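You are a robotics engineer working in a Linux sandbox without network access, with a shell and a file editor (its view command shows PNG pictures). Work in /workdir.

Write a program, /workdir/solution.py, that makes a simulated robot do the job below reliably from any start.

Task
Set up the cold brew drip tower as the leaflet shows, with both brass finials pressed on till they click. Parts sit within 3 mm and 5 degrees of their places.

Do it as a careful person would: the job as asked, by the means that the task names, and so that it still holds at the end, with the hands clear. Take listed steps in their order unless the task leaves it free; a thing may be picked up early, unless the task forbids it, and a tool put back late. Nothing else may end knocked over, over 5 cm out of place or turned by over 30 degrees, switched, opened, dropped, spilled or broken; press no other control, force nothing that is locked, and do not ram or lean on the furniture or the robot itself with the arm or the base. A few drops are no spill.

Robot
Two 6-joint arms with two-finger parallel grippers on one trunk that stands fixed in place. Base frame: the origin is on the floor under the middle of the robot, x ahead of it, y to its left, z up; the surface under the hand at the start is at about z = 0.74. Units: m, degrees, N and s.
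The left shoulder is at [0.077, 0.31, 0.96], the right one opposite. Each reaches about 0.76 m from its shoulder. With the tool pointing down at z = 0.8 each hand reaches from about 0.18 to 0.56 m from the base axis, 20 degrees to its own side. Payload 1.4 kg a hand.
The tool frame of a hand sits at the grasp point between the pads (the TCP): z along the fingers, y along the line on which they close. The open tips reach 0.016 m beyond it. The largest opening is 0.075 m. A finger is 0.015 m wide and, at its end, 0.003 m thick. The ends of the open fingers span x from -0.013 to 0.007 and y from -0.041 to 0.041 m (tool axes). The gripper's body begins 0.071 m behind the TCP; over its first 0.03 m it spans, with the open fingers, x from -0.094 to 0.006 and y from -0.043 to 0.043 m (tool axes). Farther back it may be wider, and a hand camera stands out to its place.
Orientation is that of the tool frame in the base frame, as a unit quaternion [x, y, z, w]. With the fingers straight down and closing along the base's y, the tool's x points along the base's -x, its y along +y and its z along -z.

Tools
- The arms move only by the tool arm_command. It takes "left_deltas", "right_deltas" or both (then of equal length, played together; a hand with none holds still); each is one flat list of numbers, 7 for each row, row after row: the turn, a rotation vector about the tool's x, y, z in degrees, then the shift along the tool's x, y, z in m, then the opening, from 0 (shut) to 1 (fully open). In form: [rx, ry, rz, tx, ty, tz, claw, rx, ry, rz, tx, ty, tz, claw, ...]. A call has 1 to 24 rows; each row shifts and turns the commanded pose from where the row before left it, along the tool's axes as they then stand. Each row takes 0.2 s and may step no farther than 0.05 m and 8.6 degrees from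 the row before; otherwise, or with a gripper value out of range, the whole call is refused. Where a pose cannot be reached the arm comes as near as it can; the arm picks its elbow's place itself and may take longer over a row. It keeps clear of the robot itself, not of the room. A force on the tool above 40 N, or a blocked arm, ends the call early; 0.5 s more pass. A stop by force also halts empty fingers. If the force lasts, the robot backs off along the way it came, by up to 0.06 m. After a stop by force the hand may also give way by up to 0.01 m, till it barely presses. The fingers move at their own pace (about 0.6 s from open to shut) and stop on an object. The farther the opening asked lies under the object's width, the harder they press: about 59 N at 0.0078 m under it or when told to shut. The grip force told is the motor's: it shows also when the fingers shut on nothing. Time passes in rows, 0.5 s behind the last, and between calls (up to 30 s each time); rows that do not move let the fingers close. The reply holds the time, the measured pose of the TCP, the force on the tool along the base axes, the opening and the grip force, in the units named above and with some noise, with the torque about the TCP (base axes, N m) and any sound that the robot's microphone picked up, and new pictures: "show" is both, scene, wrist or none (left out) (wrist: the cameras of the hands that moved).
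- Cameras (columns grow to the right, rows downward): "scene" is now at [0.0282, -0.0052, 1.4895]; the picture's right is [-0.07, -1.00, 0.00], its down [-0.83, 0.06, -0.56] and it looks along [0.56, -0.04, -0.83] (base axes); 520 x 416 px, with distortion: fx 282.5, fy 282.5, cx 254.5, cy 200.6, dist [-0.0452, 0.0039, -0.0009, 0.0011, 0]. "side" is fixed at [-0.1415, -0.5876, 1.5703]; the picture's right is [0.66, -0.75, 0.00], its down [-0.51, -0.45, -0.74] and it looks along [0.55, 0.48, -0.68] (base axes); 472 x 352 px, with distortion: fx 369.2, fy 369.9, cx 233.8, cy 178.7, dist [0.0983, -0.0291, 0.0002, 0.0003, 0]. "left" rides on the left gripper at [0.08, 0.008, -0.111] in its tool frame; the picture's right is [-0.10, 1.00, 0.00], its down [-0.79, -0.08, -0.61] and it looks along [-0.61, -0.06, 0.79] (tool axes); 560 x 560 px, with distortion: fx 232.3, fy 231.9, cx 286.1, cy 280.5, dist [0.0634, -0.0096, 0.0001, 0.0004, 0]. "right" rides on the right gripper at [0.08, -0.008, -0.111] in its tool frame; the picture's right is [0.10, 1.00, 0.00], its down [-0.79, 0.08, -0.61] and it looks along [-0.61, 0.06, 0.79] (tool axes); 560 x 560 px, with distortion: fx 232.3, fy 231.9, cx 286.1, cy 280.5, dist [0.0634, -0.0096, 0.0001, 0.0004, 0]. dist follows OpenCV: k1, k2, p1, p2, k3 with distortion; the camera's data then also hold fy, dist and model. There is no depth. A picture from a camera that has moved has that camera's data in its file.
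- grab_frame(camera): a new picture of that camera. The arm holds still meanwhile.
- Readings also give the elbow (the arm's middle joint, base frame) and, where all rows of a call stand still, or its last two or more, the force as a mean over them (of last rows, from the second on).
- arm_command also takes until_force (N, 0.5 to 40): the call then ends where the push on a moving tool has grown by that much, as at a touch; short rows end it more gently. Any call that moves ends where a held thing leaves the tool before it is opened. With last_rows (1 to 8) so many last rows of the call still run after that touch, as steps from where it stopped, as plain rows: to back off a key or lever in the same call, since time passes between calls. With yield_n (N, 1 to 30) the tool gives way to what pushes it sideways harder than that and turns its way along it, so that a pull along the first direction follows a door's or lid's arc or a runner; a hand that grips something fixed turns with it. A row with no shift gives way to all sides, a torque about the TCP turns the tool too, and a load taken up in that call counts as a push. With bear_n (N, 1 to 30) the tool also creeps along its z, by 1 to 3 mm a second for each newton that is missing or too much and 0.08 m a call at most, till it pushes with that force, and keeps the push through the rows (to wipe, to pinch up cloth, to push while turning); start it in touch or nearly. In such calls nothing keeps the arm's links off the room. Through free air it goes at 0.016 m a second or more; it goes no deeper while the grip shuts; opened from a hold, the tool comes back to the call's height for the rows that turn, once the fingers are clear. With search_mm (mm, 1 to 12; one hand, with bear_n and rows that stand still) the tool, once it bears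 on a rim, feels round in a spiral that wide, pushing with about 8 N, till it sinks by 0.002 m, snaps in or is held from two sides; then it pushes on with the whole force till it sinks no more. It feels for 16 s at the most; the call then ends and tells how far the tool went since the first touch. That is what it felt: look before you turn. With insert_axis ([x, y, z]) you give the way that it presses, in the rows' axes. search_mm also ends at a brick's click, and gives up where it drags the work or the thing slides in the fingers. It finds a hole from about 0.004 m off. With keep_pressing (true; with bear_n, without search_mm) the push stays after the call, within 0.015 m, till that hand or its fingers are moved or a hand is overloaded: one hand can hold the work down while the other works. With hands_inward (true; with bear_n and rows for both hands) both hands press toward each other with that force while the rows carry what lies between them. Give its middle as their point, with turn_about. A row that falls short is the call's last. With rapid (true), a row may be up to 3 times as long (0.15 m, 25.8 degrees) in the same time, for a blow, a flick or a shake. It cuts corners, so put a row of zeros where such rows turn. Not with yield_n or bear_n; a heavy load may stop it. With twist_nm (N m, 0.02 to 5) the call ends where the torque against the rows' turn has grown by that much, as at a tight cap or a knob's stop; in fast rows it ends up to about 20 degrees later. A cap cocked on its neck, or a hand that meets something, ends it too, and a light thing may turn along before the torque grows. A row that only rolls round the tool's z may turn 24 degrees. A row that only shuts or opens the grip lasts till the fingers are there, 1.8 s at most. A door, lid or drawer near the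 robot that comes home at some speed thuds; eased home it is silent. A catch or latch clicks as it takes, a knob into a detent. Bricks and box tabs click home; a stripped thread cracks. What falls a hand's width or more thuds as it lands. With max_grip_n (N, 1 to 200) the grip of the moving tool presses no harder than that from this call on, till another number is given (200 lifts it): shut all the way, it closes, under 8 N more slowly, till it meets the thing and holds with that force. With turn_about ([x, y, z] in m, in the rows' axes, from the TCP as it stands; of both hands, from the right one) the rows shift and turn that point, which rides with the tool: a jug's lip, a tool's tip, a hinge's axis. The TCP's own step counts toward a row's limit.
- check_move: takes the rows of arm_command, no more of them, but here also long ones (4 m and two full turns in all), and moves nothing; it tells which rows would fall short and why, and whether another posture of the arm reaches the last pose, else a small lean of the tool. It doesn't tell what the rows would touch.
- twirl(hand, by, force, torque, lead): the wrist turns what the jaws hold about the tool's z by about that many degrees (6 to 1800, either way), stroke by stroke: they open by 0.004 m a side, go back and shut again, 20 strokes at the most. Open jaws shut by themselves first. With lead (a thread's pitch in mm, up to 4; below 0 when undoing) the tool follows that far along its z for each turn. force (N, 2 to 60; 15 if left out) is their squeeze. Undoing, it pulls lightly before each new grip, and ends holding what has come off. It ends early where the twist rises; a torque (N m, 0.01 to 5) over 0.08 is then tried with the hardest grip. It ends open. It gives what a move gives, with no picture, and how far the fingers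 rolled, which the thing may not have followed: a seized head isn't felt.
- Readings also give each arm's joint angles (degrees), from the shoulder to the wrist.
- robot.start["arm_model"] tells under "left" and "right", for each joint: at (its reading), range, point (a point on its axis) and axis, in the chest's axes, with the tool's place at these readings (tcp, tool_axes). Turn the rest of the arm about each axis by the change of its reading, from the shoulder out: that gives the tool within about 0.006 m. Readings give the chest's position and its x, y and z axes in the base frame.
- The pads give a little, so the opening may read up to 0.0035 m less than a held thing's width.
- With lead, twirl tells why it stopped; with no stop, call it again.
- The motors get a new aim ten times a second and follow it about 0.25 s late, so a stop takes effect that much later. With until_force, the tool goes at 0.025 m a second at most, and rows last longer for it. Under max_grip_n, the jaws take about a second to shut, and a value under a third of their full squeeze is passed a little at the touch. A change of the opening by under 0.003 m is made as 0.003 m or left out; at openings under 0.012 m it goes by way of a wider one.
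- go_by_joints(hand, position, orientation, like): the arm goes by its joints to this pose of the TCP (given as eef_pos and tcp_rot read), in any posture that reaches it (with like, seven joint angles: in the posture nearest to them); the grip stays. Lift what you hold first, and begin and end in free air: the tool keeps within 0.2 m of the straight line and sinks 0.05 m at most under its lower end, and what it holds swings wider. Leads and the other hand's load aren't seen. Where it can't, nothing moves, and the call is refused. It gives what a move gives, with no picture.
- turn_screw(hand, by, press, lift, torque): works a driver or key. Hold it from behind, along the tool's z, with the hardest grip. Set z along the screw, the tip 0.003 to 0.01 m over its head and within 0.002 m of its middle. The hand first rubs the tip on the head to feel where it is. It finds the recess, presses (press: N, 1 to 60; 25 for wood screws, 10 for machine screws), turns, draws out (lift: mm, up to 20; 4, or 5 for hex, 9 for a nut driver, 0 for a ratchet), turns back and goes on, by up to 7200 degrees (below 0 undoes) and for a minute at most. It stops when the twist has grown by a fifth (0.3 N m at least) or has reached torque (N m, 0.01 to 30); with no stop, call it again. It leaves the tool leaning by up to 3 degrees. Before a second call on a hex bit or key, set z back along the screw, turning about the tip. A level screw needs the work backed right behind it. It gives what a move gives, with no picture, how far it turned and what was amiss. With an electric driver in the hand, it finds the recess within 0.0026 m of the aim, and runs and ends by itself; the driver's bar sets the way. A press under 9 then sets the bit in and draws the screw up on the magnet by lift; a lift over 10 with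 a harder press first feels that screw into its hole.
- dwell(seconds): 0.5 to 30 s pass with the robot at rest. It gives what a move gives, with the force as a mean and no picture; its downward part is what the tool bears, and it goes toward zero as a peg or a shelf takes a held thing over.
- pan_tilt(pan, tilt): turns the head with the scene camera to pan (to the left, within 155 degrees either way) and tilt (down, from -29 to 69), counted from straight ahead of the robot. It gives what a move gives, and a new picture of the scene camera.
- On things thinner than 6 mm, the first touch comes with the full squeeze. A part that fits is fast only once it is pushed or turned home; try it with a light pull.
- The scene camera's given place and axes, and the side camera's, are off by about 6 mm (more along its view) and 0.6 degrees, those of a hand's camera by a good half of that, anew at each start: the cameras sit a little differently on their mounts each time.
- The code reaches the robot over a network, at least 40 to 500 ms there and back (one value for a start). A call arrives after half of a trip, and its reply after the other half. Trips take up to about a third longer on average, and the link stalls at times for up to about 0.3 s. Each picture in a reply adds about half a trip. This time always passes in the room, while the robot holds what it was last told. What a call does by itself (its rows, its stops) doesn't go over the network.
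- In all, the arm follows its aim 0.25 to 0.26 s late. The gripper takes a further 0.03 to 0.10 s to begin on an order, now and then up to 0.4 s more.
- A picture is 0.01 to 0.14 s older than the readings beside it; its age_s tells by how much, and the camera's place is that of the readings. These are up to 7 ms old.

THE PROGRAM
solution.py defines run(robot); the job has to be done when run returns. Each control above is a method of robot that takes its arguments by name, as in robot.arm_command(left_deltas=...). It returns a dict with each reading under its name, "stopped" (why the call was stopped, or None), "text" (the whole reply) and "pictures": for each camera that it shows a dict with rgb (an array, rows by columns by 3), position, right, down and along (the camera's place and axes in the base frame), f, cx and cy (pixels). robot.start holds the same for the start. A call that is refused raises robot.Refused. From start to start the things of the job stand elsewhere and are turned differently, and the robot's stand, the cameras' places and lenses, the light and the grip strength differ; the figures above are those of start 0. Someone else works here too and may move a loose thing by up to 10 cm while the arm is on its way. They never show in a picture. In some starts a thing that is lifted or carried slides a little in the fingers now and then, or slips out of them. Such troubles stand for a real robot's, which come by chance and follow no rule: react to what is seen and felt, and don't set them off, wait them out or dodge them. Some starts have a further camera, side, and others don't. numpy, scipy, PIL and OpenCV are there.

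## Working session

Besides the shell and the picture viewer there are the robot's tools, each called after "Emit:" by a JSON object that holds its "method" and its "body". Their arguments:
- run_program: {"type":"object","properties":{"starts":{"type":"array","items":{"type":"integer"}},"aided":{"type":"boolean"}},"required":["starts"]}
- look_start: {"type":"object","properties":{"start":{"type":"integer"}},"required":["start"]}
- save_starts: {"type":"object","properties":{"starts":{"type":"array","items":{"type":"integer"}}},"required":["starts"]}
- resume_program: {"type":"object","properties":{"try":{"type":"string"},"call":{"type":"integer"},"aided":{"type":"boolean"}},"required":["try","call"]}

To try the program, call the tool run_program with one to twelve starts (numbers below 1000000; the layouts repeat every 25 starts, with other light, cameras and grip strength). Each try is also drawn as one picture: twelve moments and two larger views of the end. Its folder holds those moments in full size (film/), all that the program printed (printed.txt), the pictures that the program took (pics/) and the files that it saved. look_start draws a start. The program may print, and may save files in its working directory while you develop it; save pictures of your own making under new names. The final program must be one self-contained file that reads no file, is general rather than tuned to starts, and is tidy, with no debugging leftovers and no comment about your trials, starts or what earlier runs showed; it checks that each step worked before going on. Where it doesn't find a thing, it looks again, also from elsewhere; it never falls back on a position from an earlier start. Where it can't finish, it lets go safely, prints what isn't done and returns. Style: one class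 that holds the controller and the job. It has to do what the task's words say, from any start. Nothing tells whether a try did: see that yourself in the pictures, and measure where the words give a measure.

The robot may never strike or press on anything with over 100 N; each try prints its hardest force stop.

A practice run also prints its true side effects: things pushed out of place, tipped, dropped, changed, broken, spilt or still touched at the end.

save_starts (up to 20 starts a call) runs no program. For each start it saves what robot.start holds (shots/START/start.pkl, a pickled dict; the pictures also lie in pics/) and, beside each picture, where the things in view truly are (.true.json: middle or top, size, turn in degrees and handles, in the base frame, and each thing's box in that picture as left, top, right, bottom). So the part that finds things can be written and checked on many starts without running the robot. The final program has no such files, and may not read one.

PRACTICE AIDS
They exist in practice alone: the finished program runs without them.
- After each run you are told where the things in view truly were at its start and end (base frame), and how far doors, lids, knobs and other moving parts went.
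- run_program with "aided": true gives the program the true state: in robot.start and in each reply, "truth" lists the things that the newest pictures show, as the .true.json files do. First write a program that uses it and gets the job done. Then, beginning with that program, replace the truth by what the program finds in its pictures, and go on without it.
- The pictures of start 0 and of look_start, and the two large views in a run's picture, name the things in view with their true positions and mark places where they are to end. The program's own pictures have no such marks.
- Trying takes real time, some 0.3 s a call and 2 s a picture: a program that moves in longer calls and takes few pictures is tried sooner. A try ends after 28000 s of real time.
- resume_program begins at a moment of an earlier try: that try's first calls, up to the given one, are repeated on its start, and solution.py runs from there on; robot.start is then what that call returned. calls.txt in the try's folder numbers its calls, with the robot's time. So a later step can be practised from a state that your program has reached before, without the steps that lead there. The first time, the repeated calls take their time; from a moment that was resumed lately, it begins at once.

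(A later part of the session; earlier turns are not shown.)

```bash
cd /workdir; cat dev/main.py
```

```text
"""Sets up the cold brew drip tower.

Every thing on the table has a known shape. Its place is found by laying that shape's edges over the
pictures; the same fit tells where the hand truly is, and how a part sits between the fingers.
Shapes are written in mm, everything else is in m and radians unless it says otherwise.
"""
from types import SimpleNamespace

import cv2
import numpy as np
from scipy.spatial.transform import Rotation

MM = 1e-3
DEG = np.pi / 180
UP = np.array([0.0, 0.0, 1.0])
TABLE = 0.74
HANDS = ("left", "right")


# ---------------------------------------------------------------- poses

def pose(p=(0, 0, 0), R=None):
    T = np.eye(4)
    T[:3, 3] = p
    if R is not None:
        T[:3, :3] = R
    return T


def turn(vector):
    return cv2.Rodrigues(np.asarray(vector, float))[0]


def inv(T):
    return pose(-T[:3, :3].T @ T[:3, 3], T[:3, :3].T)


def apply(T, points):
    return np.asarray(points) @ T[:3, :3].T + T[:3, 3]


def exp6(twist):
    return pose(twist[:3], turn(twist[3:]))


def log6(T):
    return np.r_[T[:3, 3], Rotation.from_matrix(T[:3, :3]).as_rotvec()]


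def adjoint(T):
    """Carries a small twist from the frame T into the frame that T is given in."""
    R = T[:3, :3]
    return np.block([[R, np.cross(T[:3, 3], R.T).T], [np.zeros((3, 3)), R]])


def shifted(T, offset):
    return pose(T[:3, 3] + offset, T[:3, :3])


def between(A, B, share):
    twist = log6(inv(A) @ B)
    return A @ exp6(twist * share)


def spread(xy, z, tilt, yaw):
    """How far a pose may be off, from mm and degrees."""
    return np.diag([xy * MM, xy * MM, z * MM, tilt * DEG, tilt * DEG, yaw * DEG])


def heading_of(T):
    return np.arctan2(-T[0, 1], T[1, 1])


def tilt_of(T):
    return np.arccos(np.clip(T[2, 2], -1, 1))


def tool_axes(heading, pitch):
    """Fingers leaning by pitch from straight down toward heading, closing along a level line."""
    return turn(UP * heading) @ turn([0, -pitch, 0]) @ np.diag([-1.0, 1.0, -1.0])


def node(name, local, parent=None, shape=None, **more):
    return SimpleNamespace(name=name, local=local, parent=parent, shape=shape, **more)


def world(n):
    return n.local if n.parent is None else world(n.parent) @ n.local


def lineage(n):
    return [] if n is None else [n.name] + lineage(n.parent)


def attach(n, parent):
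    T = world(n)
    n.parent = parent
    n.local = T if parent is None else inv(world(parent)) @ T


# ---------------------------------------------------------------- shapes

# Where a level outline shows as an edge: on the side near the eye or far from it, as the top or bottom
# edge of a wall, only from above or below, or only as the part of a top that stands against what is behind.
NEAR, FAR, TOP, BOTTOM, ABOVE, BELOW, SKYLINE, ALWAYS = range(8)


def circle(r, y=0, x=0, n=48):
    angle = np.arange(n) * 2 * np.pi / n
    return np.c_[np.cos(angle), np.sin(angle)] * r + [x, y]


def hull(*discs):
    points = np.vstack([circle(r, y, x, 96) for x, y, r in discs])
    return cv2.convexHull(points.astype(np.float32))[:, 0].astype(float)


def rounded(length, width, r):
    return hull(*[(i * (length / 2 - r), j * (width / 2 - r), r) for i in (-1, 1) for j in (-1, 1)])


def make_shape(loops=(), flanks=(), cones=(), glass=(), slabs=(), wire=()):
    """loops: level outlines (outline, z, where seen). flanks: round walls whose sides show as edges.
    cones, glass: the round solids (r0, z0, r1, z1, x, y). slabs: flat solids (outline, z0, z1, hole).
    wire: a line that always shows."""
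    rows = []
    for line, z, seen in loops:
        line = np.vstack([line, line[:1]])
        run = np.r_[0, np.cumsum(np.linalg.norm(np.diff(line, axis=0), axis=1))]
        n = int(max(24, run[-1]))
        at = (np.arange(n) + 0.5) * run[-1] / n
        xy = np.c_[np.interp(at, run, line[:, 0]), np.interp(at, run, line[:, 1])]
        along = np.roll(xy, -1, 0) - np.roll(xy, 1, 0)
        along /= np.linalg.norm(along, axis=1)[:, None]
        rows.append(np.c_[xy, np.full(n, z), along, np.zeros(n), np.full(n, run[-1] / n), np.full(n, seen)])
    for a, b in zip(wire[:-1], wire[1:]):
        length = np.linalg.norm(b - a)
        n = int(2 * length)
        at = (np.arange(n)[:, None] + 0.5) / n
        rows.append(np.c_[a + at * (b - a), np.tile([*(b - a) / length, length / n, ALWAYS], (n, 1))])
    rows = np.vstack(rows)
    flanks, cones, glass = [[np.array(c + (0,) * (6 - len(c))) * MM for c in group]
                            for group in (flanks, cones, glass)]
    planes = []
    for line, z0, z1, hole in slabs:
        line = cv2.approxPolyDP(line.astype(np.float32), 0.6, True)[:, 0].astype(float)
        side = np.roll(line, -1, 0) - line
        normal = np.c_[side[:, 1], -side[:, 0], np.zeros(len(side))] / np.linalg.norm(side, axis=1)[:, None]
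        reach = np.r_[np.sum(normal[:, :2] * line, 1), z1, -z0] - 0.5
        planes.append((np.vstack([normal, UP, -UP]), reach * MM, hole * MM))
    skin = [rows[::12, :3] * MM]
    for r0, z0, r1, z1, x, y in cones + glass:
        for t in np.linspace(0, 1, int((z1 - z0) / 0.015) + 2):
            skin.append(np.c_[circle(r0 + t * (r1 - r0), y, x, 10), np.full(10, z0 + t * (z1 - z0))])
    skin = np.vstack(skin)
    centre = (skin.min(0) + skin.max(0)) / 2
    return SimpleNamespace(points=rows[:, :3] * MM, along=rows[:, 3:6], length=rows[:, 6] * MM, seen=rows[:, 7],
                           flanks=flanks, cones=cones, glass=glass, slabs=planes, skin=skin, centre=centre,
                           radius=np.linalg.norm(skin - centre, axis=1).max() + 0.004)


def pillar_shape(h):
    return make_shape(
        loops=[(circle(11.9), 0, BOTTOM), (circle(12), 12, NEAR), (circle(11.95), h, TOP),
               (circle(3.7), h + 21.8, SKYLINE)],
        flanks=[(11.85, 0, 11.85, h), (4.88, h, 4.88, h + 20)], cones=[(12, 0, 12, h), (5, h, 5, h + 21)])


PEGS = (-75, 75)
PLATE = hull((0, 0, 42), *[(0, y, 17) for y in PEGS])
BOARD = rounded(123, 198, 3)
SHAPES = {
    "base": make_shape(
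        loops=[(rounded(124.2, 199.2, 3), 3.3, NEAR), (BOARD, 21.3, FAR), (circle(41), 22, NEAR),
               (circle(38.8), 29, FAR), (circle(41), 28.6, NEAR), (circle(36.7), 22, FAR)]
        + [(circle(4.8, y), 22, NEAR) for y in PEGS] + [(circle(3.4, y), 35.9, SKYLINE) for y in PEGS],
        flanks=[(4.85, 22, 4.85, 34, 0, y) for y in PEGS], cones=[(5, 22, 5, 35, 0, y) for y in PEGS],
        slabs=[(BOARD, 3, 21.5, 0)]),
    "frame tray": make_shape(
        loops=[(rounded(301, 261, 12), 1.3, NEAR), (rounded(300, 260, 12), 9.2, FAR)],
        slabs=[(rounded(300, 260, 12), 0, 4, 0)]),
    "glass tray": make_shape(
        loops=[(rounded(259, 259, 12), 1, NEAR), (rounded(260, 260, 12), 9.5, FAR), (circle(31.8, 75, 75), 4, NEAR)],
        flanks=[(31.8, 4, 31.8, 44, 75, 75)], cones=[(32, 4, 32, 44, 75, 75)],
        slabs=[(rounded(260, 260, 12), 0, 4, 0)]),
    "long pillar": pillar_shape(115),
    "short pillar": pillar_shape(90),
    "plate": make_shape(
        loops=[(PLATE, 0, BOTTOM), (PLATE, 10, TOP), (circle(26.15), 10, ABOVE), (circle(26.3), 0, FAR),
               (circle(26.15), 0, BELOW)] + [(circle(5.4, y), 10, ABOVE) for y in PEGS],
        slabs=[(PLATE, 0, 10, 26)]),
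    "carafe": make_shape(
        loops=[(circle(34.5), 2.6, NEAR), (circle(23.1), 63, NEAR), (circle(23.1), 79.7, NEAR),
               (circle(21), 84.8, SKYLINE)],
        flanks=[(23.1, 63, 23.1, 79), (35.5, 4, 35.5, 38)],
        glass=[(36, 0, 36, 42), (36, 42, 22, 62), (23, 62, 23, 85)]),
    "grounds chamber": make_shape(
        loops=[(circle(24), 1.8, NEAR), (circle(29.5), 47.8, NEAR), (circle(29.4), 56.1, NEAR),
               (circle(29), 59.5, SKYLINE)],
        flanks=[(29.6, 48, 29.6, 56), (29.2, 25, 29.2, 48), (25.3, 2, 25.3, 22)],
        glass=[(25, 0, 25, 24), (29, 24, 29, 60)]),
    "water chamber": make_shape(
        loops=[(circle(24), 21.1, NEAR), (circle(29.6), 103, NEAR), (circle(29.7), 111.5, NEAR),
               (circle(29), 114.5, SKYLINE)],
        flanks=[(29.5, 103, 29.5, 111), (29, 42, 29, 103), (25.2, 23, 25.2, 34)],
        glass=[(2, 0, 7, 20), (25, 20, 25, 38), (29, 38, 29, 115)]),
    "filter": make_shape(
        loops=[(circle(21), 3.6, ABOVE), (circle(6.3), 62.6, BOTTOM), (circle(6.5), 78.3, SKYLINE)],
        flanks=[(7.1, 64, 7.1, 77), (1.7, 4, 1.7, 62)], cones=[(7, 63, 7, 79), (21, 0, 21, 3.5)]),
    "lid": make_shape(
        loops=[(circle(24), 0, BOTTOM), (circle(29.5), 7.5, BOTTOM), (circle(29.6), 13.2, SKYLINE),
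               (circle(8.5), 15, NEAR), (circle(7.4), 32.7, SKYLINE)],
        flanks=[(8.6, 15, 8.6, 31)], cones=[(8.6, 15, 8.6, 32), (30, 8, 30, 13), (24, 0, 24, 8)]),
    "finial": make_shape(
        loops=[(circle(10.8), 0, BOTTOM), (circle(3), 28.6, SKYLINE)],
        flanks=[(10.85, 0, 10.85, 17), (10.85, 17, 9.3, 23.5), (9.3, 23.5, 6, 27.2)],
        cones=[(11, 0, 11, 18), (11, 18, 6, 28)]),
}
FINGER_OUTLINE = np.array([(-36.9, 0, -29.1), (-7.2, 0, 13.9), (5.3, 0, 14.7), (6.3, 2.4, 14.4),
                           (6.5, 7.15, -12.7), (7.9, 22.6, -54.1)])
FINGER_CORNERS = np.array([(-7, 0, 15), (6, 0, 15), (-7, 3, 15), (6, 3, 15), (7, 0, -62), (7, 27, -62),
                           (8, 23, -53), (-58, 0, -58), (-58, 26, -58)]) * MM

# The parts as they come in their trays: kind, tray, place in the tray.
KIT = [("long pillar", "frame tray", (115, 90, 4)), ("long pillar", "frame tray", (115, 30, 4)),
       ("short pillar", "frame tray", (115, -30, 4)), ("short pillar", "frame tray", (115, -90, 4)),
       ("plate", "frame tray", (-95, 0, 16)), ("plate", "frame tray", (20, 0, 16)),
       ("carafe", "glass tray", (75, -45, 4)), ("grounds chamber", "glass tray", (-20, 80, 4)),
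       ("filter", "glass tray", (-20, -5, 4)), ("water chamber", "glass tray", (75, 75, 6)),
       ("lid", "glass tray", (-20, -88, 4)), ("finial", "glass tray", (-95, 40, 4)),
       ("finial", "glass tray", (-95, -40, 4))]

# The leaflet's steps: kind, the place of its foot on the base (y, z), the height at which its foot meets the
# seat's mouth or tip, and the earlier steps whose parts make that seat.
STEPS = [SimpleNamespace(kind=kind, y=y * MM, z=z * MM, entry=entry * MM, on=on) for kind, y, z, entry, on in [
    ("carafe", 0, 22, 29, []), ("long pillar", -75, 22, 36, []), ("long pillar", 75, 22, 36, []),
    ("plate", 0, 137, 159, [1, 2]), ("grounds chamber", 0, 121, 147, [3]), ("filter", 0, 125, 181, [4]),
    ("short pillar", -75, 147, 159, [1]), ("short pillar", 75, 147, 159, [2]), ("plate", 0, 237, 259, [6, 7]),
    ("finial", 75, 247, 259, [7]), ("finial", -75, 247, 259, [6]), ("water chamber", 0, 209, 228, [8]),
    ("lid", 0, 317, 324, [11])]]


def handling(width, heights, ahead, pitch, gap, play, rise=25, hover=18):
    """width: across the grip. heights: of the grip above the foot, best first. ahead: of the grip from the TCP.
    pitch: the best lean of the fingers (degrees). gap: opening to come by. play: of the part in its seat.
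    rise: lift that frees it from its tray. hover: height over the seat's mouth at which it arrives."""
    return SimpleNamespace(width=width * MM, heights=np.array(heights) * MM, ahead=ahead * MM, pitch=pitch * DEG,
                           gap=gap * MM, play=play, rise=rise * MM, hover=hover * MM)


HANDLING = {
    "carafe": handling(46, [74], 5, 40, 72, 0.8),
    "long pillar": handling(24, [70, 85], 0, 45, 46, 0.4),
    "short pillar": handling(24, [58, 70], 0, 45, 46, 0.6),
    "plate": handling(67, [5.5], 5, 30, 75, 0.6),
    "grounds chamber": handling(59, [50], 0, 40, 75, 0.9),
    "filter": handling(14, [71], 7, 40, 36, 1.2),
    "finial": handling(22, [13], 7, 45, 44, 0.7),
    "water chamber": handling(59, [100], 0, 50, 75, 1.0, rise=50, hover=30),
    "lid": handling(17, [26.5], 7, 40, 40, 1.2),
}


def visible_edges(shape, eye):
    """Points, directions and lengths of the edges that face an eye given in the shape's frame."""
    sight = eye - shape.points
    facing = (sight[:, 0] * shape.along[:, 1] - sight[:, 1] * shape.along[:, 0]) \
        / np.linalg.norm(sight[:, :2], axis=1).clip(1e-6)
    above = sight[:, 2] > 0
    shows = np.choose(shape.seen.astype(int), [
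        facing > 0.05, (facing < -0.05) & above, above | (facing > 0), ~above | (facing > 0), above, ~above,
        (facing < 0) == above, True])
    points, along, length = [shape.points[shows]], [shape.along[shows]], [shape.length[shows]]
    for r0, z0, r1, z1, x, y in shape.flanks:
        e = eye - [x, y, 0]
        graze = (r0 + (r1 - r0) * (e[2] - z0) / (z1 - z0)) / max(np.hypot(*e[:2]), 1e-6)
        if abs(graze) >= 1:
            continue
        size = np.hypot(r1 - r0, z1 - z0)
        n = int(max(2, size / MM))
        at = (np.arange(n)[:, None] + 0.5) / n
        for side in (-1, 1):
            angle = np.arctan2(e[1], e[0]) + side * np.arccos(graze)
            out = np.array([np.cos(angle), np.sin(angle), 0])
            a, b = out * r0 + [x, y, z0], out * r1 + [x, y, z1]
            points.append(a + at * (b - a))
            along.append(np.tile(side * (b - a) / size, (n, 1)))
            length.append(np.full(n, size / n))
    return np.concatenate(points), np.concatenate(along), np.concatenate(length)


def hidden_by(shape, eye, points, own):
    """Which points the shape hides from the eye, all in the shape's frame."""
    ray = points - eye
    end = 1 - MM / np.linalg.norm(ray, axis=1)
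    rise = np.where(np.abs(ray[:, 2]) < 1e-9, 1e-9, ray[:, 2])
    hidden = np.zeros(len(points), bool)
    grow = -0.4 * MM if own else 0.0
    for r0, z0, r1, z1, x, y in shape.cones + ([] if own else shape.glass):
        a, b = (z0 - grow - eye[2]) / rise, (z1 + grow - eye[2]) / rise
        first, last = np.maximum(np.minimum(a, b), 0), np.minimum(np.maximum(a, b), end)
        slope = (r1 - r0) / (z1 - z0)
        r, dr, e = r0 + grow + slope * (eye[2] - z0), slope * rise, eye[:2] - [x, y]
        A, B, C = ray[:, 0] ** 2 + ray[:, 1] ** 2 - dr ** 2, ray[:, :2] @ e - r * dr, e @ e - r * r
        nearest = np.clip(-B / np.where(np.abs(A) < 1e-12, 1e-12, A), first, last)
        hidden |= (first < last) & (np.minimum.reduce([A * t * t + 2 * B * t + C for t in (first, last, nearest)]) < 0)
    for normals, reach, hole in shape.slabs:
        speed = ray @ normals.T
        speed = np.where(np.abs(speed) < 1e-9, 1e-9, speed)
        t = (reach - normals @ eye) / speed
        first = np.where(speed < 0, t, 0).max(1).clip(0)
        last = np.minimum(np.where(speed > 0, t, 1).min(1), end)
        widest = np.maximum(*[np.linalg.norm(eye[:2] + u[:, None] * ray[:, :2], axis=1) for u in (first, last)])
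        hidden |= (first < last) & (widest > hole + 0.3 * MM)
    return hidden


def distance_to(shape, points):
    """Distance of points in the shape's frame from its solids; below zero inside."""
    best = np.full(points.shape[:-1], np.inf)
    height = points[..., 2]
    parts = []
    for r0, z0, r1, z1, x, y in shape.cones + shape.glass:
        r = r0 + (r1 - r0) * np.clip((height - z0) / (z1 - z0), 0, 1)
< truncated lines 325-357 >
...f"])]),
        middle=np.array([picture["cx"], picture["cy"]]), dist=np.asarray(picture.get("dist", np.zeros(5)), float),
        free=np.ones((height, width), np.uint8), responses={})


def camera_pose(picture):
    u, _, v = np.linalg.svd(np.c_[picture["right"], picture["down"], picture["along"]])
    return pose(picture["position"], u @ v)


def pixels(view, points):
    """Pixels of points in the camera's frame."""
    depth = np.maximum(points[..., 2], 1e-3)
    x, y = points[..., 0] / depth, points[..., 1] / depth
    k1, k2, p1, p2, k3 = view.dist
    r2 = x * x + y * y
    q = np.minimum(r2, 3.5)
    gain = 1 + q * (k1 + q * (k2 + q * k3))
    return np.stack([x * gain + 2 * p1 * x * y + p2 * (r2 + 2 * x * x),
                     y * gain + p1 * (r2 + 2 * y * y) + 2 * p2 * x * y], -1) * view.focal + view.middle


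def usable(view, uv):
    """Whether pixels lie in the picture and clear of the robot, and their whole-number places."""
    inside = (uv[..., 0] > 3) & (uv[..., 0] < view.size[0] - 4) & (uv[..., 1] > 3) & (uv[..., 1] < view.size[1] - 4)
    whole = np.where(inside[..., None], uv, 0).round().astype(int)
    return inside & (view.free[whole[..., 1], whole[..., 0]] > 0), whole


def mask_own_gripper(view, opening):
    blocked = np.zeros_like(view.free)
    solids = [(FINGER_CORNERS + [0, opening / 2, 0]) * [1, side, 1] for side in (-1, 1)]
    half = max(0.043, opening / 2 + 0.027)
    solids.append([(x, y, z) for x in (0.008, -0.094) for y in (-half, half) for z in (-0.061, -0.11)])
    solids.append([(x, y, z) for x in (-0.012, -0.07) for y in (-0.03, 0.03) for z in (-0.1, -0.17)])
    for corners in solids:
        uv = pixels(view, apply(inv(view.camera.local), corners)).clip(-2000, 2000)
        cv2.fillConvexPoly(blocked, cv2.convexHull(uv.round().astype(np.int32)), 1)
    view.free = 1 - cv2.dilate(blocked, np.ones((5, 5), np.uint8))


def edge_samples(view, things, blockers, spacing):
    """For each thing, evenly spaced points on those of its edges that the picture should show."""
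    camera = world(view.camera)
    eye = camera[:3, 3]
    solids = [(b, world(b)) for b in blockers]
    found = []
    for thing in things:
        T = world(thing)
        points, along, length = visible_edges(thing.shape, apply(inv(T), eye))
        M = inv(camera) @ T
        seen = apply(M, points)
        uv = pixels(view, seen)
        step = pixels(view, seen + along @ M[:3, :3].T * 1e-4) - uv
        speed = np.linalg.norm(step, axis=1).clip(1e-9)
        count = np.floor(np.cumsum(np.minimum(speed * length / 1e-4 / spacing, 1)))
        keep = np.flatnonzero((np.diff(count, prepend=0) > 0) & (seen[:, 2] > 0.02) & usable(view, uv)[0])
        places = apply(T, points[keep])
        rays = (places - eye) / np.linalg.norm(places - eye, axis=1)[:, None]
        clear = np.ones(len(keep), bool)
        for blocker, B in solids:
            centre = apply(B, blocker.shape.centre) - eye
            near = clear & (centre @ centre - (rays @ centre) ** 2 < blocker.shape.radius ** 2)
            if near.any():
                back = inv(B)
                clear[near] = ~hidden_by(blocker.shape, apply(back, eye), apply(back, places[near]), blocker is thing)
        keep = keep[clear]
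        if len(keep):
            found.append(SimpleNamespace(view=view, thing=thing, points=points[keep], along=along[keep], uv=uv[keep],
                                         normal=np.c_[-step[keep, 1], step[keep, 0]] / speed[keep, None]))
    return found


def find_edges(samples, reach):
    """Notes the colour steps across each sample: how far off they lie and how clear they are."""
    offsets = np.arange(-reach - 2, reach + 2.01, 0.5)
    across = samples.uv[:, None] + offsets[:, None] * samples.normal[:, None]
    aside = samples.normal[:, None, ::-1] * [1, -1]
    colours = sum(cv2.remap(samples.view.image, (across + k * aside).astype(np.float32), None, cv2.INTER_CUBIC,
                            borderMode=cv2.BORDER_REPLICATE) for k in (-1.2, 0, 1.2)) / 3
    colours = (colours[:, :-2] + 2 * colours[:, 1:-1] + colours[:, 2:]) / 4
    step = np.linalg.norm(colours[:, 3:] - colours[:, :-3], axis=2) / 1.5
    level = (colours[:, 4:-1] + colours[:, 1:-4]).mean(2) / 2
    a, b, c = step[:, :-2], step[:, 1:-1], step[:, 2:]
    contrast = b / (2.5 + 0.03 * level)
    peak = (b > a) & (b >= c) & (contrast > 0.7)
    samples.offsets = np.where(peak, offsets[3:-4] + 0.25 + 0.25 * (a - c) / np.minimum(a - 2 * b + c, -1e-6), 0)
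    samples.clarity = np.where(peak, contrast ** 2 / (contrast ** 2 + 4), 0)


def edge_equations(samples, loose, scale):
    """Misfit of the samples in pixels, its weights, and how it changes with each loose node."""
    view = samples.view
    places = apply(world(samples.thing), samples.points)
    camera = world(view.camera)
    seen = apply(inv(camera), places)
    uv = pixels(view, seen)
    misfit = samples.offsets - np.sum((uv - samples.uv) * samples.normal, 1)[:, None]
    likely = samples.clarity * np.exp(-0.5 * (misfit / scale) ** 2)
    best = np.arange(len(uv)), likely.argmax(1)
    samples.match = likely[best]
    weight = likely[best] / (likely.sum(1) + 0.15) * np.sqrt(samples.clarity[best]) / max(scale, 0.7) ** 2
    pull = np.stack([np.sum((pixels(view, seen + 1e-5 * axis) - uv) * samples.normal, 1) / 1e-5
                     for axis in np.eye(3)], 1) @ camera[:3, :3].T
    moved, moving = lineage(samples.thing), lineage(view.camera)
    columns, slopes = [], []
    for k, (n, leeway, _) in enumerate(loose):
        sign = (n.name in moved) - (n.name in moving)
        if sign:
            T = world(n)
            slopes.append(sign * np.c_[pull @ T[:3, :3], np.cross(places - T[:3, 3], pull) @ T[:3, :3]] @ leeway)
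            columns += range(6 * k, 6 * k + 6)
    return misfit[best], weight, columns, np.hstack(slopes) if slopes else np.zeros((len(uv), 0))


def fit(views, things, loose, blockers=None, scales=(3, 2, 1.3, 0.9)):
    """Moves the loose nodes (node, leeway, expected pose) till the things' edges lie on the pictures' edges.
    Returns each thing's match (0 to 1) with its number of samples, and each loose node's covariance."""
    leeways = [np.linalg.inv(leeway + 1e-8 * np.eye(6)) for _, leeway, _ in loose]
    for scale in scales:
        groups = [s for view in views for s in edge_samples(view, things, blockers or things, 3.0)]
        for samples in groups:
            find_edges(samples, np.ceil(2.5 * scale + 1))
        for _ in range(3):
            H = np.eye(6 * len(loose))
            g = -np.concatenate([back @ log6(inv(expected) @ n.local) for (n, _, expected), back in zip(loose, leeways)])
            for samples in groups:
                misfit, weight, columns, slopes = edge_equations(samples, loose, scale)
                H[np.ix_(columns, columns)] += slopes.T @ (slopes * weight[:, None])
                g[columns] += slopes.T @ (weight * misfit)
            step = np.linalg.solve(H, g).reshape(-1, 6)
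            for (n, leeway, _), change in zip(loose, step):
                n.local = n.local @ exp6(leeway @ change)
    result = SimpleNamespace(match={}, count={}, doubt={}, groups=groups)
    for thing in things:
        matches = np.concatenate([s.match for s in groups if s.thing is thing] + [[]])
        result.count[thing.name] = len(matches)
        result.match[thing.name] = matches.sum() / max(len(matches), 1)
    result.total = sum(result.match[name] * count for name, count in result.count.items())
    result.mean = mean_match(result, things)
    covariance = np.linalg.inv(H)
    for k, (n, leeway, _) in enumerate(loose):
        result.doubt[n.name] = leeway @ covariance[6 * k:6 * k + 6, 6 * k:6 * k + 6] @ leeway.T
    return result


def mean_match(result, things):
    counts = [result.count[thing.name] for thing in things]
    return np.dot(counts, [result.match[thing.name] for thing in things]) / max(sum(counts), 1)


def edge_response(view, blur):
    """For twelve directions, how near each pixel is to an edge across that direction."""
    if blur not in view.responses:
        smooth = cv2.GaussianBlur(np.log(view.image + 40), (0, 0), 0.9)
        gx, gy = cv2.Sobel(smooth, -1, 1, 0) / 8, cv2.Sobel(smooth, -1, 0, 1) / 8
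        xx, xy, yy = (gx * gx).sum(2), (gx * gy).sum(2), (gy * gy).sum(2)
        angle = 0.5 * np.arctan2(2 * xy, xx - yy)
        strength = (xx + yy) / (xx + yy + 0.06 ** 2) * view.free
        disc = cv2.getStructuringElement(cv2.MORPH_ELLIPSE, (2 * blur + 1, 2 * blur + 1))
        view.responses[blur] = np.stack([
            cv2.GaussianBlur(cv2.dilate(strength * np.cos(angle - k * np.pi / 12) ** 16, disc), (0, 0), 0.6 * blur)
            for k in range(12)])
    return view.responses[blur]


def guesses(view, things, n, leeway, tries=2000, keep=4, blur=3):
    """The poses of a node, within its leeway, at which the things' edges agree best with the picture."""
    groups = edge_samples(view, things, things, 6.0)
    if not groups:
        return [n.local]
    T = world(n)
    ends = [np.vstack([apply(inv(T) @ world(s.thing), s.points + reach * s.along) for s in groups])
            for reach in (0, 1e-3)]
    chosen = np.linspace(0, len(ends[0]) - 1, min(len(ends[0]), 250)).astype(int)
    ends = np.stack(ends)[:, None, chosen]
    response = edge_response(view, blur)
    to_camera = inv(world(view.camera)) @ T
    moves_camera = n.name in lineage(view.camera)

    def agreement(draws):
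        twist = draws @ leeway.T
        R = Rotation.from_rotvec(twist[:, 3:]).as_matrix()
        moved = (ends - twist[:, None, :3]) @ R if moves_camera else ends @ R.transpose(0, 2, 1) + twist[:, None, :3]
        uv, beside = pixels(view, apply(to_camera, moved))
        way = beside - uv
        bins = np.round(np.arctan2(way[..., 0], -way[..., 1]) * 12 / np.pi).astype(int) % 12
        good, whole = usable(view, uv)
        return np.where(good, response[bins, whole[..., 1], whole[..., 0]], 0.15).mean(1) - 0.002 * (draws ** 2).sum(1)

    random = np.random.default_rng(0)
    used = np.abs(leeway).sum(0) > 1e-6
    draws = random.normal(size=(tries, 6)) * used
    draws[0] = 0
    scores = np.concatenate([agreement(part) for part in np.array_split(draws, tries // 1000 + 1)])
    for shrink in (0.25, 0.1, 0.04):
        best = draws[np.argsort(-scores)[:30]]
        draws = np.vstack([best, np.repeat(best, 15, 0) + random.normal(size=(450, 6)) * used * shrink])
        scores = agreement(draws)
    distinct = []
    for draw in draws[np.argsort(-scores)[:150]]:
        if all(np.linalg.norm(draw - other) > 0.3 for other in distinct):
            distinct.append(draw)
    return [n.local @ exp6(leeway @ draw) for draw in distinct[:keep]]


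def locate(view, things, n, leeway, blockers=None, **search):
    """Puts a node at the pose that fits best of all within its leeway."""
    expected, best = n.local, None
    for guess in guesses(view, things, n, leeway, **search):
        n.local = guess
        result = fit([view], things, [(n, 2 * leeway, expected)], blockers, scales=(2.5, 1.5, 0.9))
        result.worth = result.total / (sum(result.count.values()) + 20)
        if best is None or result.worth > best.worth:
            best, best.local = result, n.local
    n.local = best.local
    return best


# ---------------------------------------------------------------- the arms

JOINT_LIMITS = np.array([(-148, 148), (-88, 118), (2, 175), (-88, 88), (2, 178), (-118, 118)]) * DEG
JOINT_STIFFNESS = (270, 270, 270, 12, 12, 12)
UPPER_ARM, FOREARM, WRIST, HAND, CRANK, ELBOW_BEND = 0.264, 0.2523, 0.074, 0.166, 0.044, 13.77 * DEG


def side_of(hand):
    return 1 if hand == "left" else -1


def arm_foot(hand):
    return np.array([0.06, 0.3 * side_of(hand), 0.96])


def bearing(hand, point):
    return np.arctan2(*(point - arm_foot(hand))[1::-1])


def posture(hand, T):
    """The arm at a tool pose: a point and the axis of each joint, and the room left to the nearest limit."""
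    x, z = T[:3, 0], T[:3, 2]
    wrist = T[:3, 3] - CRANK * x - HAND * z
    swing = bearing(hand, wrist)
    out, across = np.array([np.cos(swing), np.sin(swing), 0]), np.array([-np.sin(swing), np.cos(swing), 0])
    lean = np.arctan2(z @ out, z[2]) % (2 * np.pi)
    shoulder = arm_foot(hand) + 0.02 * out
    bend = wrist - WRIST * (np.sin(lean) * out + np.cos(lean) * UP)
    r, h = (bend - shoulder) @ out, (bend - shoulder)[2]
    elbow = np.arccos(np.clip((r * r + h * h - UPPER_ARM ** 2 - FOREARM ** 2) / (2 * UPPER_ARM * FOREARM), -1, 1))
    lift = np.arctan2(r, h) - np.arctan2(FOREARM * np.sin(elbow), UPPER_ARM + FOREARM * np.cos(elbow))
    yaw_axis = np.cos(lean) * out - np.sin(lean) * UP
    roll = np.arctan2(x @ np.cross(z, yaw_axis), x @ yaw_axis)
    angles = np.array([swing, lift, elbow + ELBOW_BEND, lean - lift - elbow - ELBOW_BEND,
                       np.arccos(np.clip(z @ across, -1, 1)), roll])
    room = min(np.min(angles - JOINT_LIMITS[:, 0]), np.min(JOINT_LIMITS[:, 1] - angles),
               (UPPER_ARM + FOREARM - np.hypot(r, h)) * DEG / (2 * MM))
    points = [arm_foot(hand), shoulder, shoulder + UPPER_ARM * (np.sin(lift) * out + np.cos(lift) * UP), bend,
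              wrist, wrist]
    return SimpleNamespace(points=np.array(points), axes=np.array([UP, across, across, across, yaw_axis, z]),
                           room=room, across=across)


def leaning(hand, T, force):
    """The pose to aim at so that the tool, held still at T, pushes with a force."""
    arm, aim = posture(hand, T), T
    for point, axis, stiffness in list(zip(arm.points, arm.axes, JOINT_STIFFNESS))[::-1]:
        R = turn(axis * (np.cross(axis, T[:3, 3] - point) @ force) / stiffness)
        aim = pose(point - R @ point, R) @ aim
    return aim


def error_terms(hand, T):
    """How the true tool pose may differ from a reading T, one column for each cause at its usual size:
    joint zeros, sag under weight, a shift of the measured room, and the camera's mount."""
    arm = posture(hand, T)
    R, p = T[:3, :3], T[:3, 3]
    joints = np.r_[(np.cross(arm.axes, p - arm.points) @ R).T, (arm.axes @ R).T]
    weights = [(10, arm.points[1:3].mean(0), 1), (10, arm.points[2:4].mean(0), 2), (5, arm.points[4], 3),
               (7, apply(T, [-0.04, 0, -0.1]), 5)]
    torque = np.array([sum(w * np.cross(UP, at - arm.points[j]) @ arm.axes[j] for w, at, last in weights if last >= j)
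                       for j in range(6)])
    room = adjoint(inv(T) @ pose([0.45, 0, TABLE])) @ spread(8, 3, 0.1, 0.6)
    return np.hstack([joints * 2.5 * DEG, joints * torque * 0.15 * DEG, room, spread(1, 1, 0.3, 0.3)])


LOCAL_ERROR = spread(0.8, 0.8, 0.15, 0.15) ** 2
CHANCE_ERROR = spread(0.5, 0.5, 0.08, 0.08) ** 2


def likeness(A, B):
    """Near 1 for tool poses in which the arm errs alike, falling to 0 with their distance."""
    return np.exp(-np.sum((A[:3, 3] - B[:3, 3]) ** 2) / 0.15 ** 2 - np.sum((A[:3, :3] - B[:3, :3]) ** 2) / 0.7 ** 2)
```

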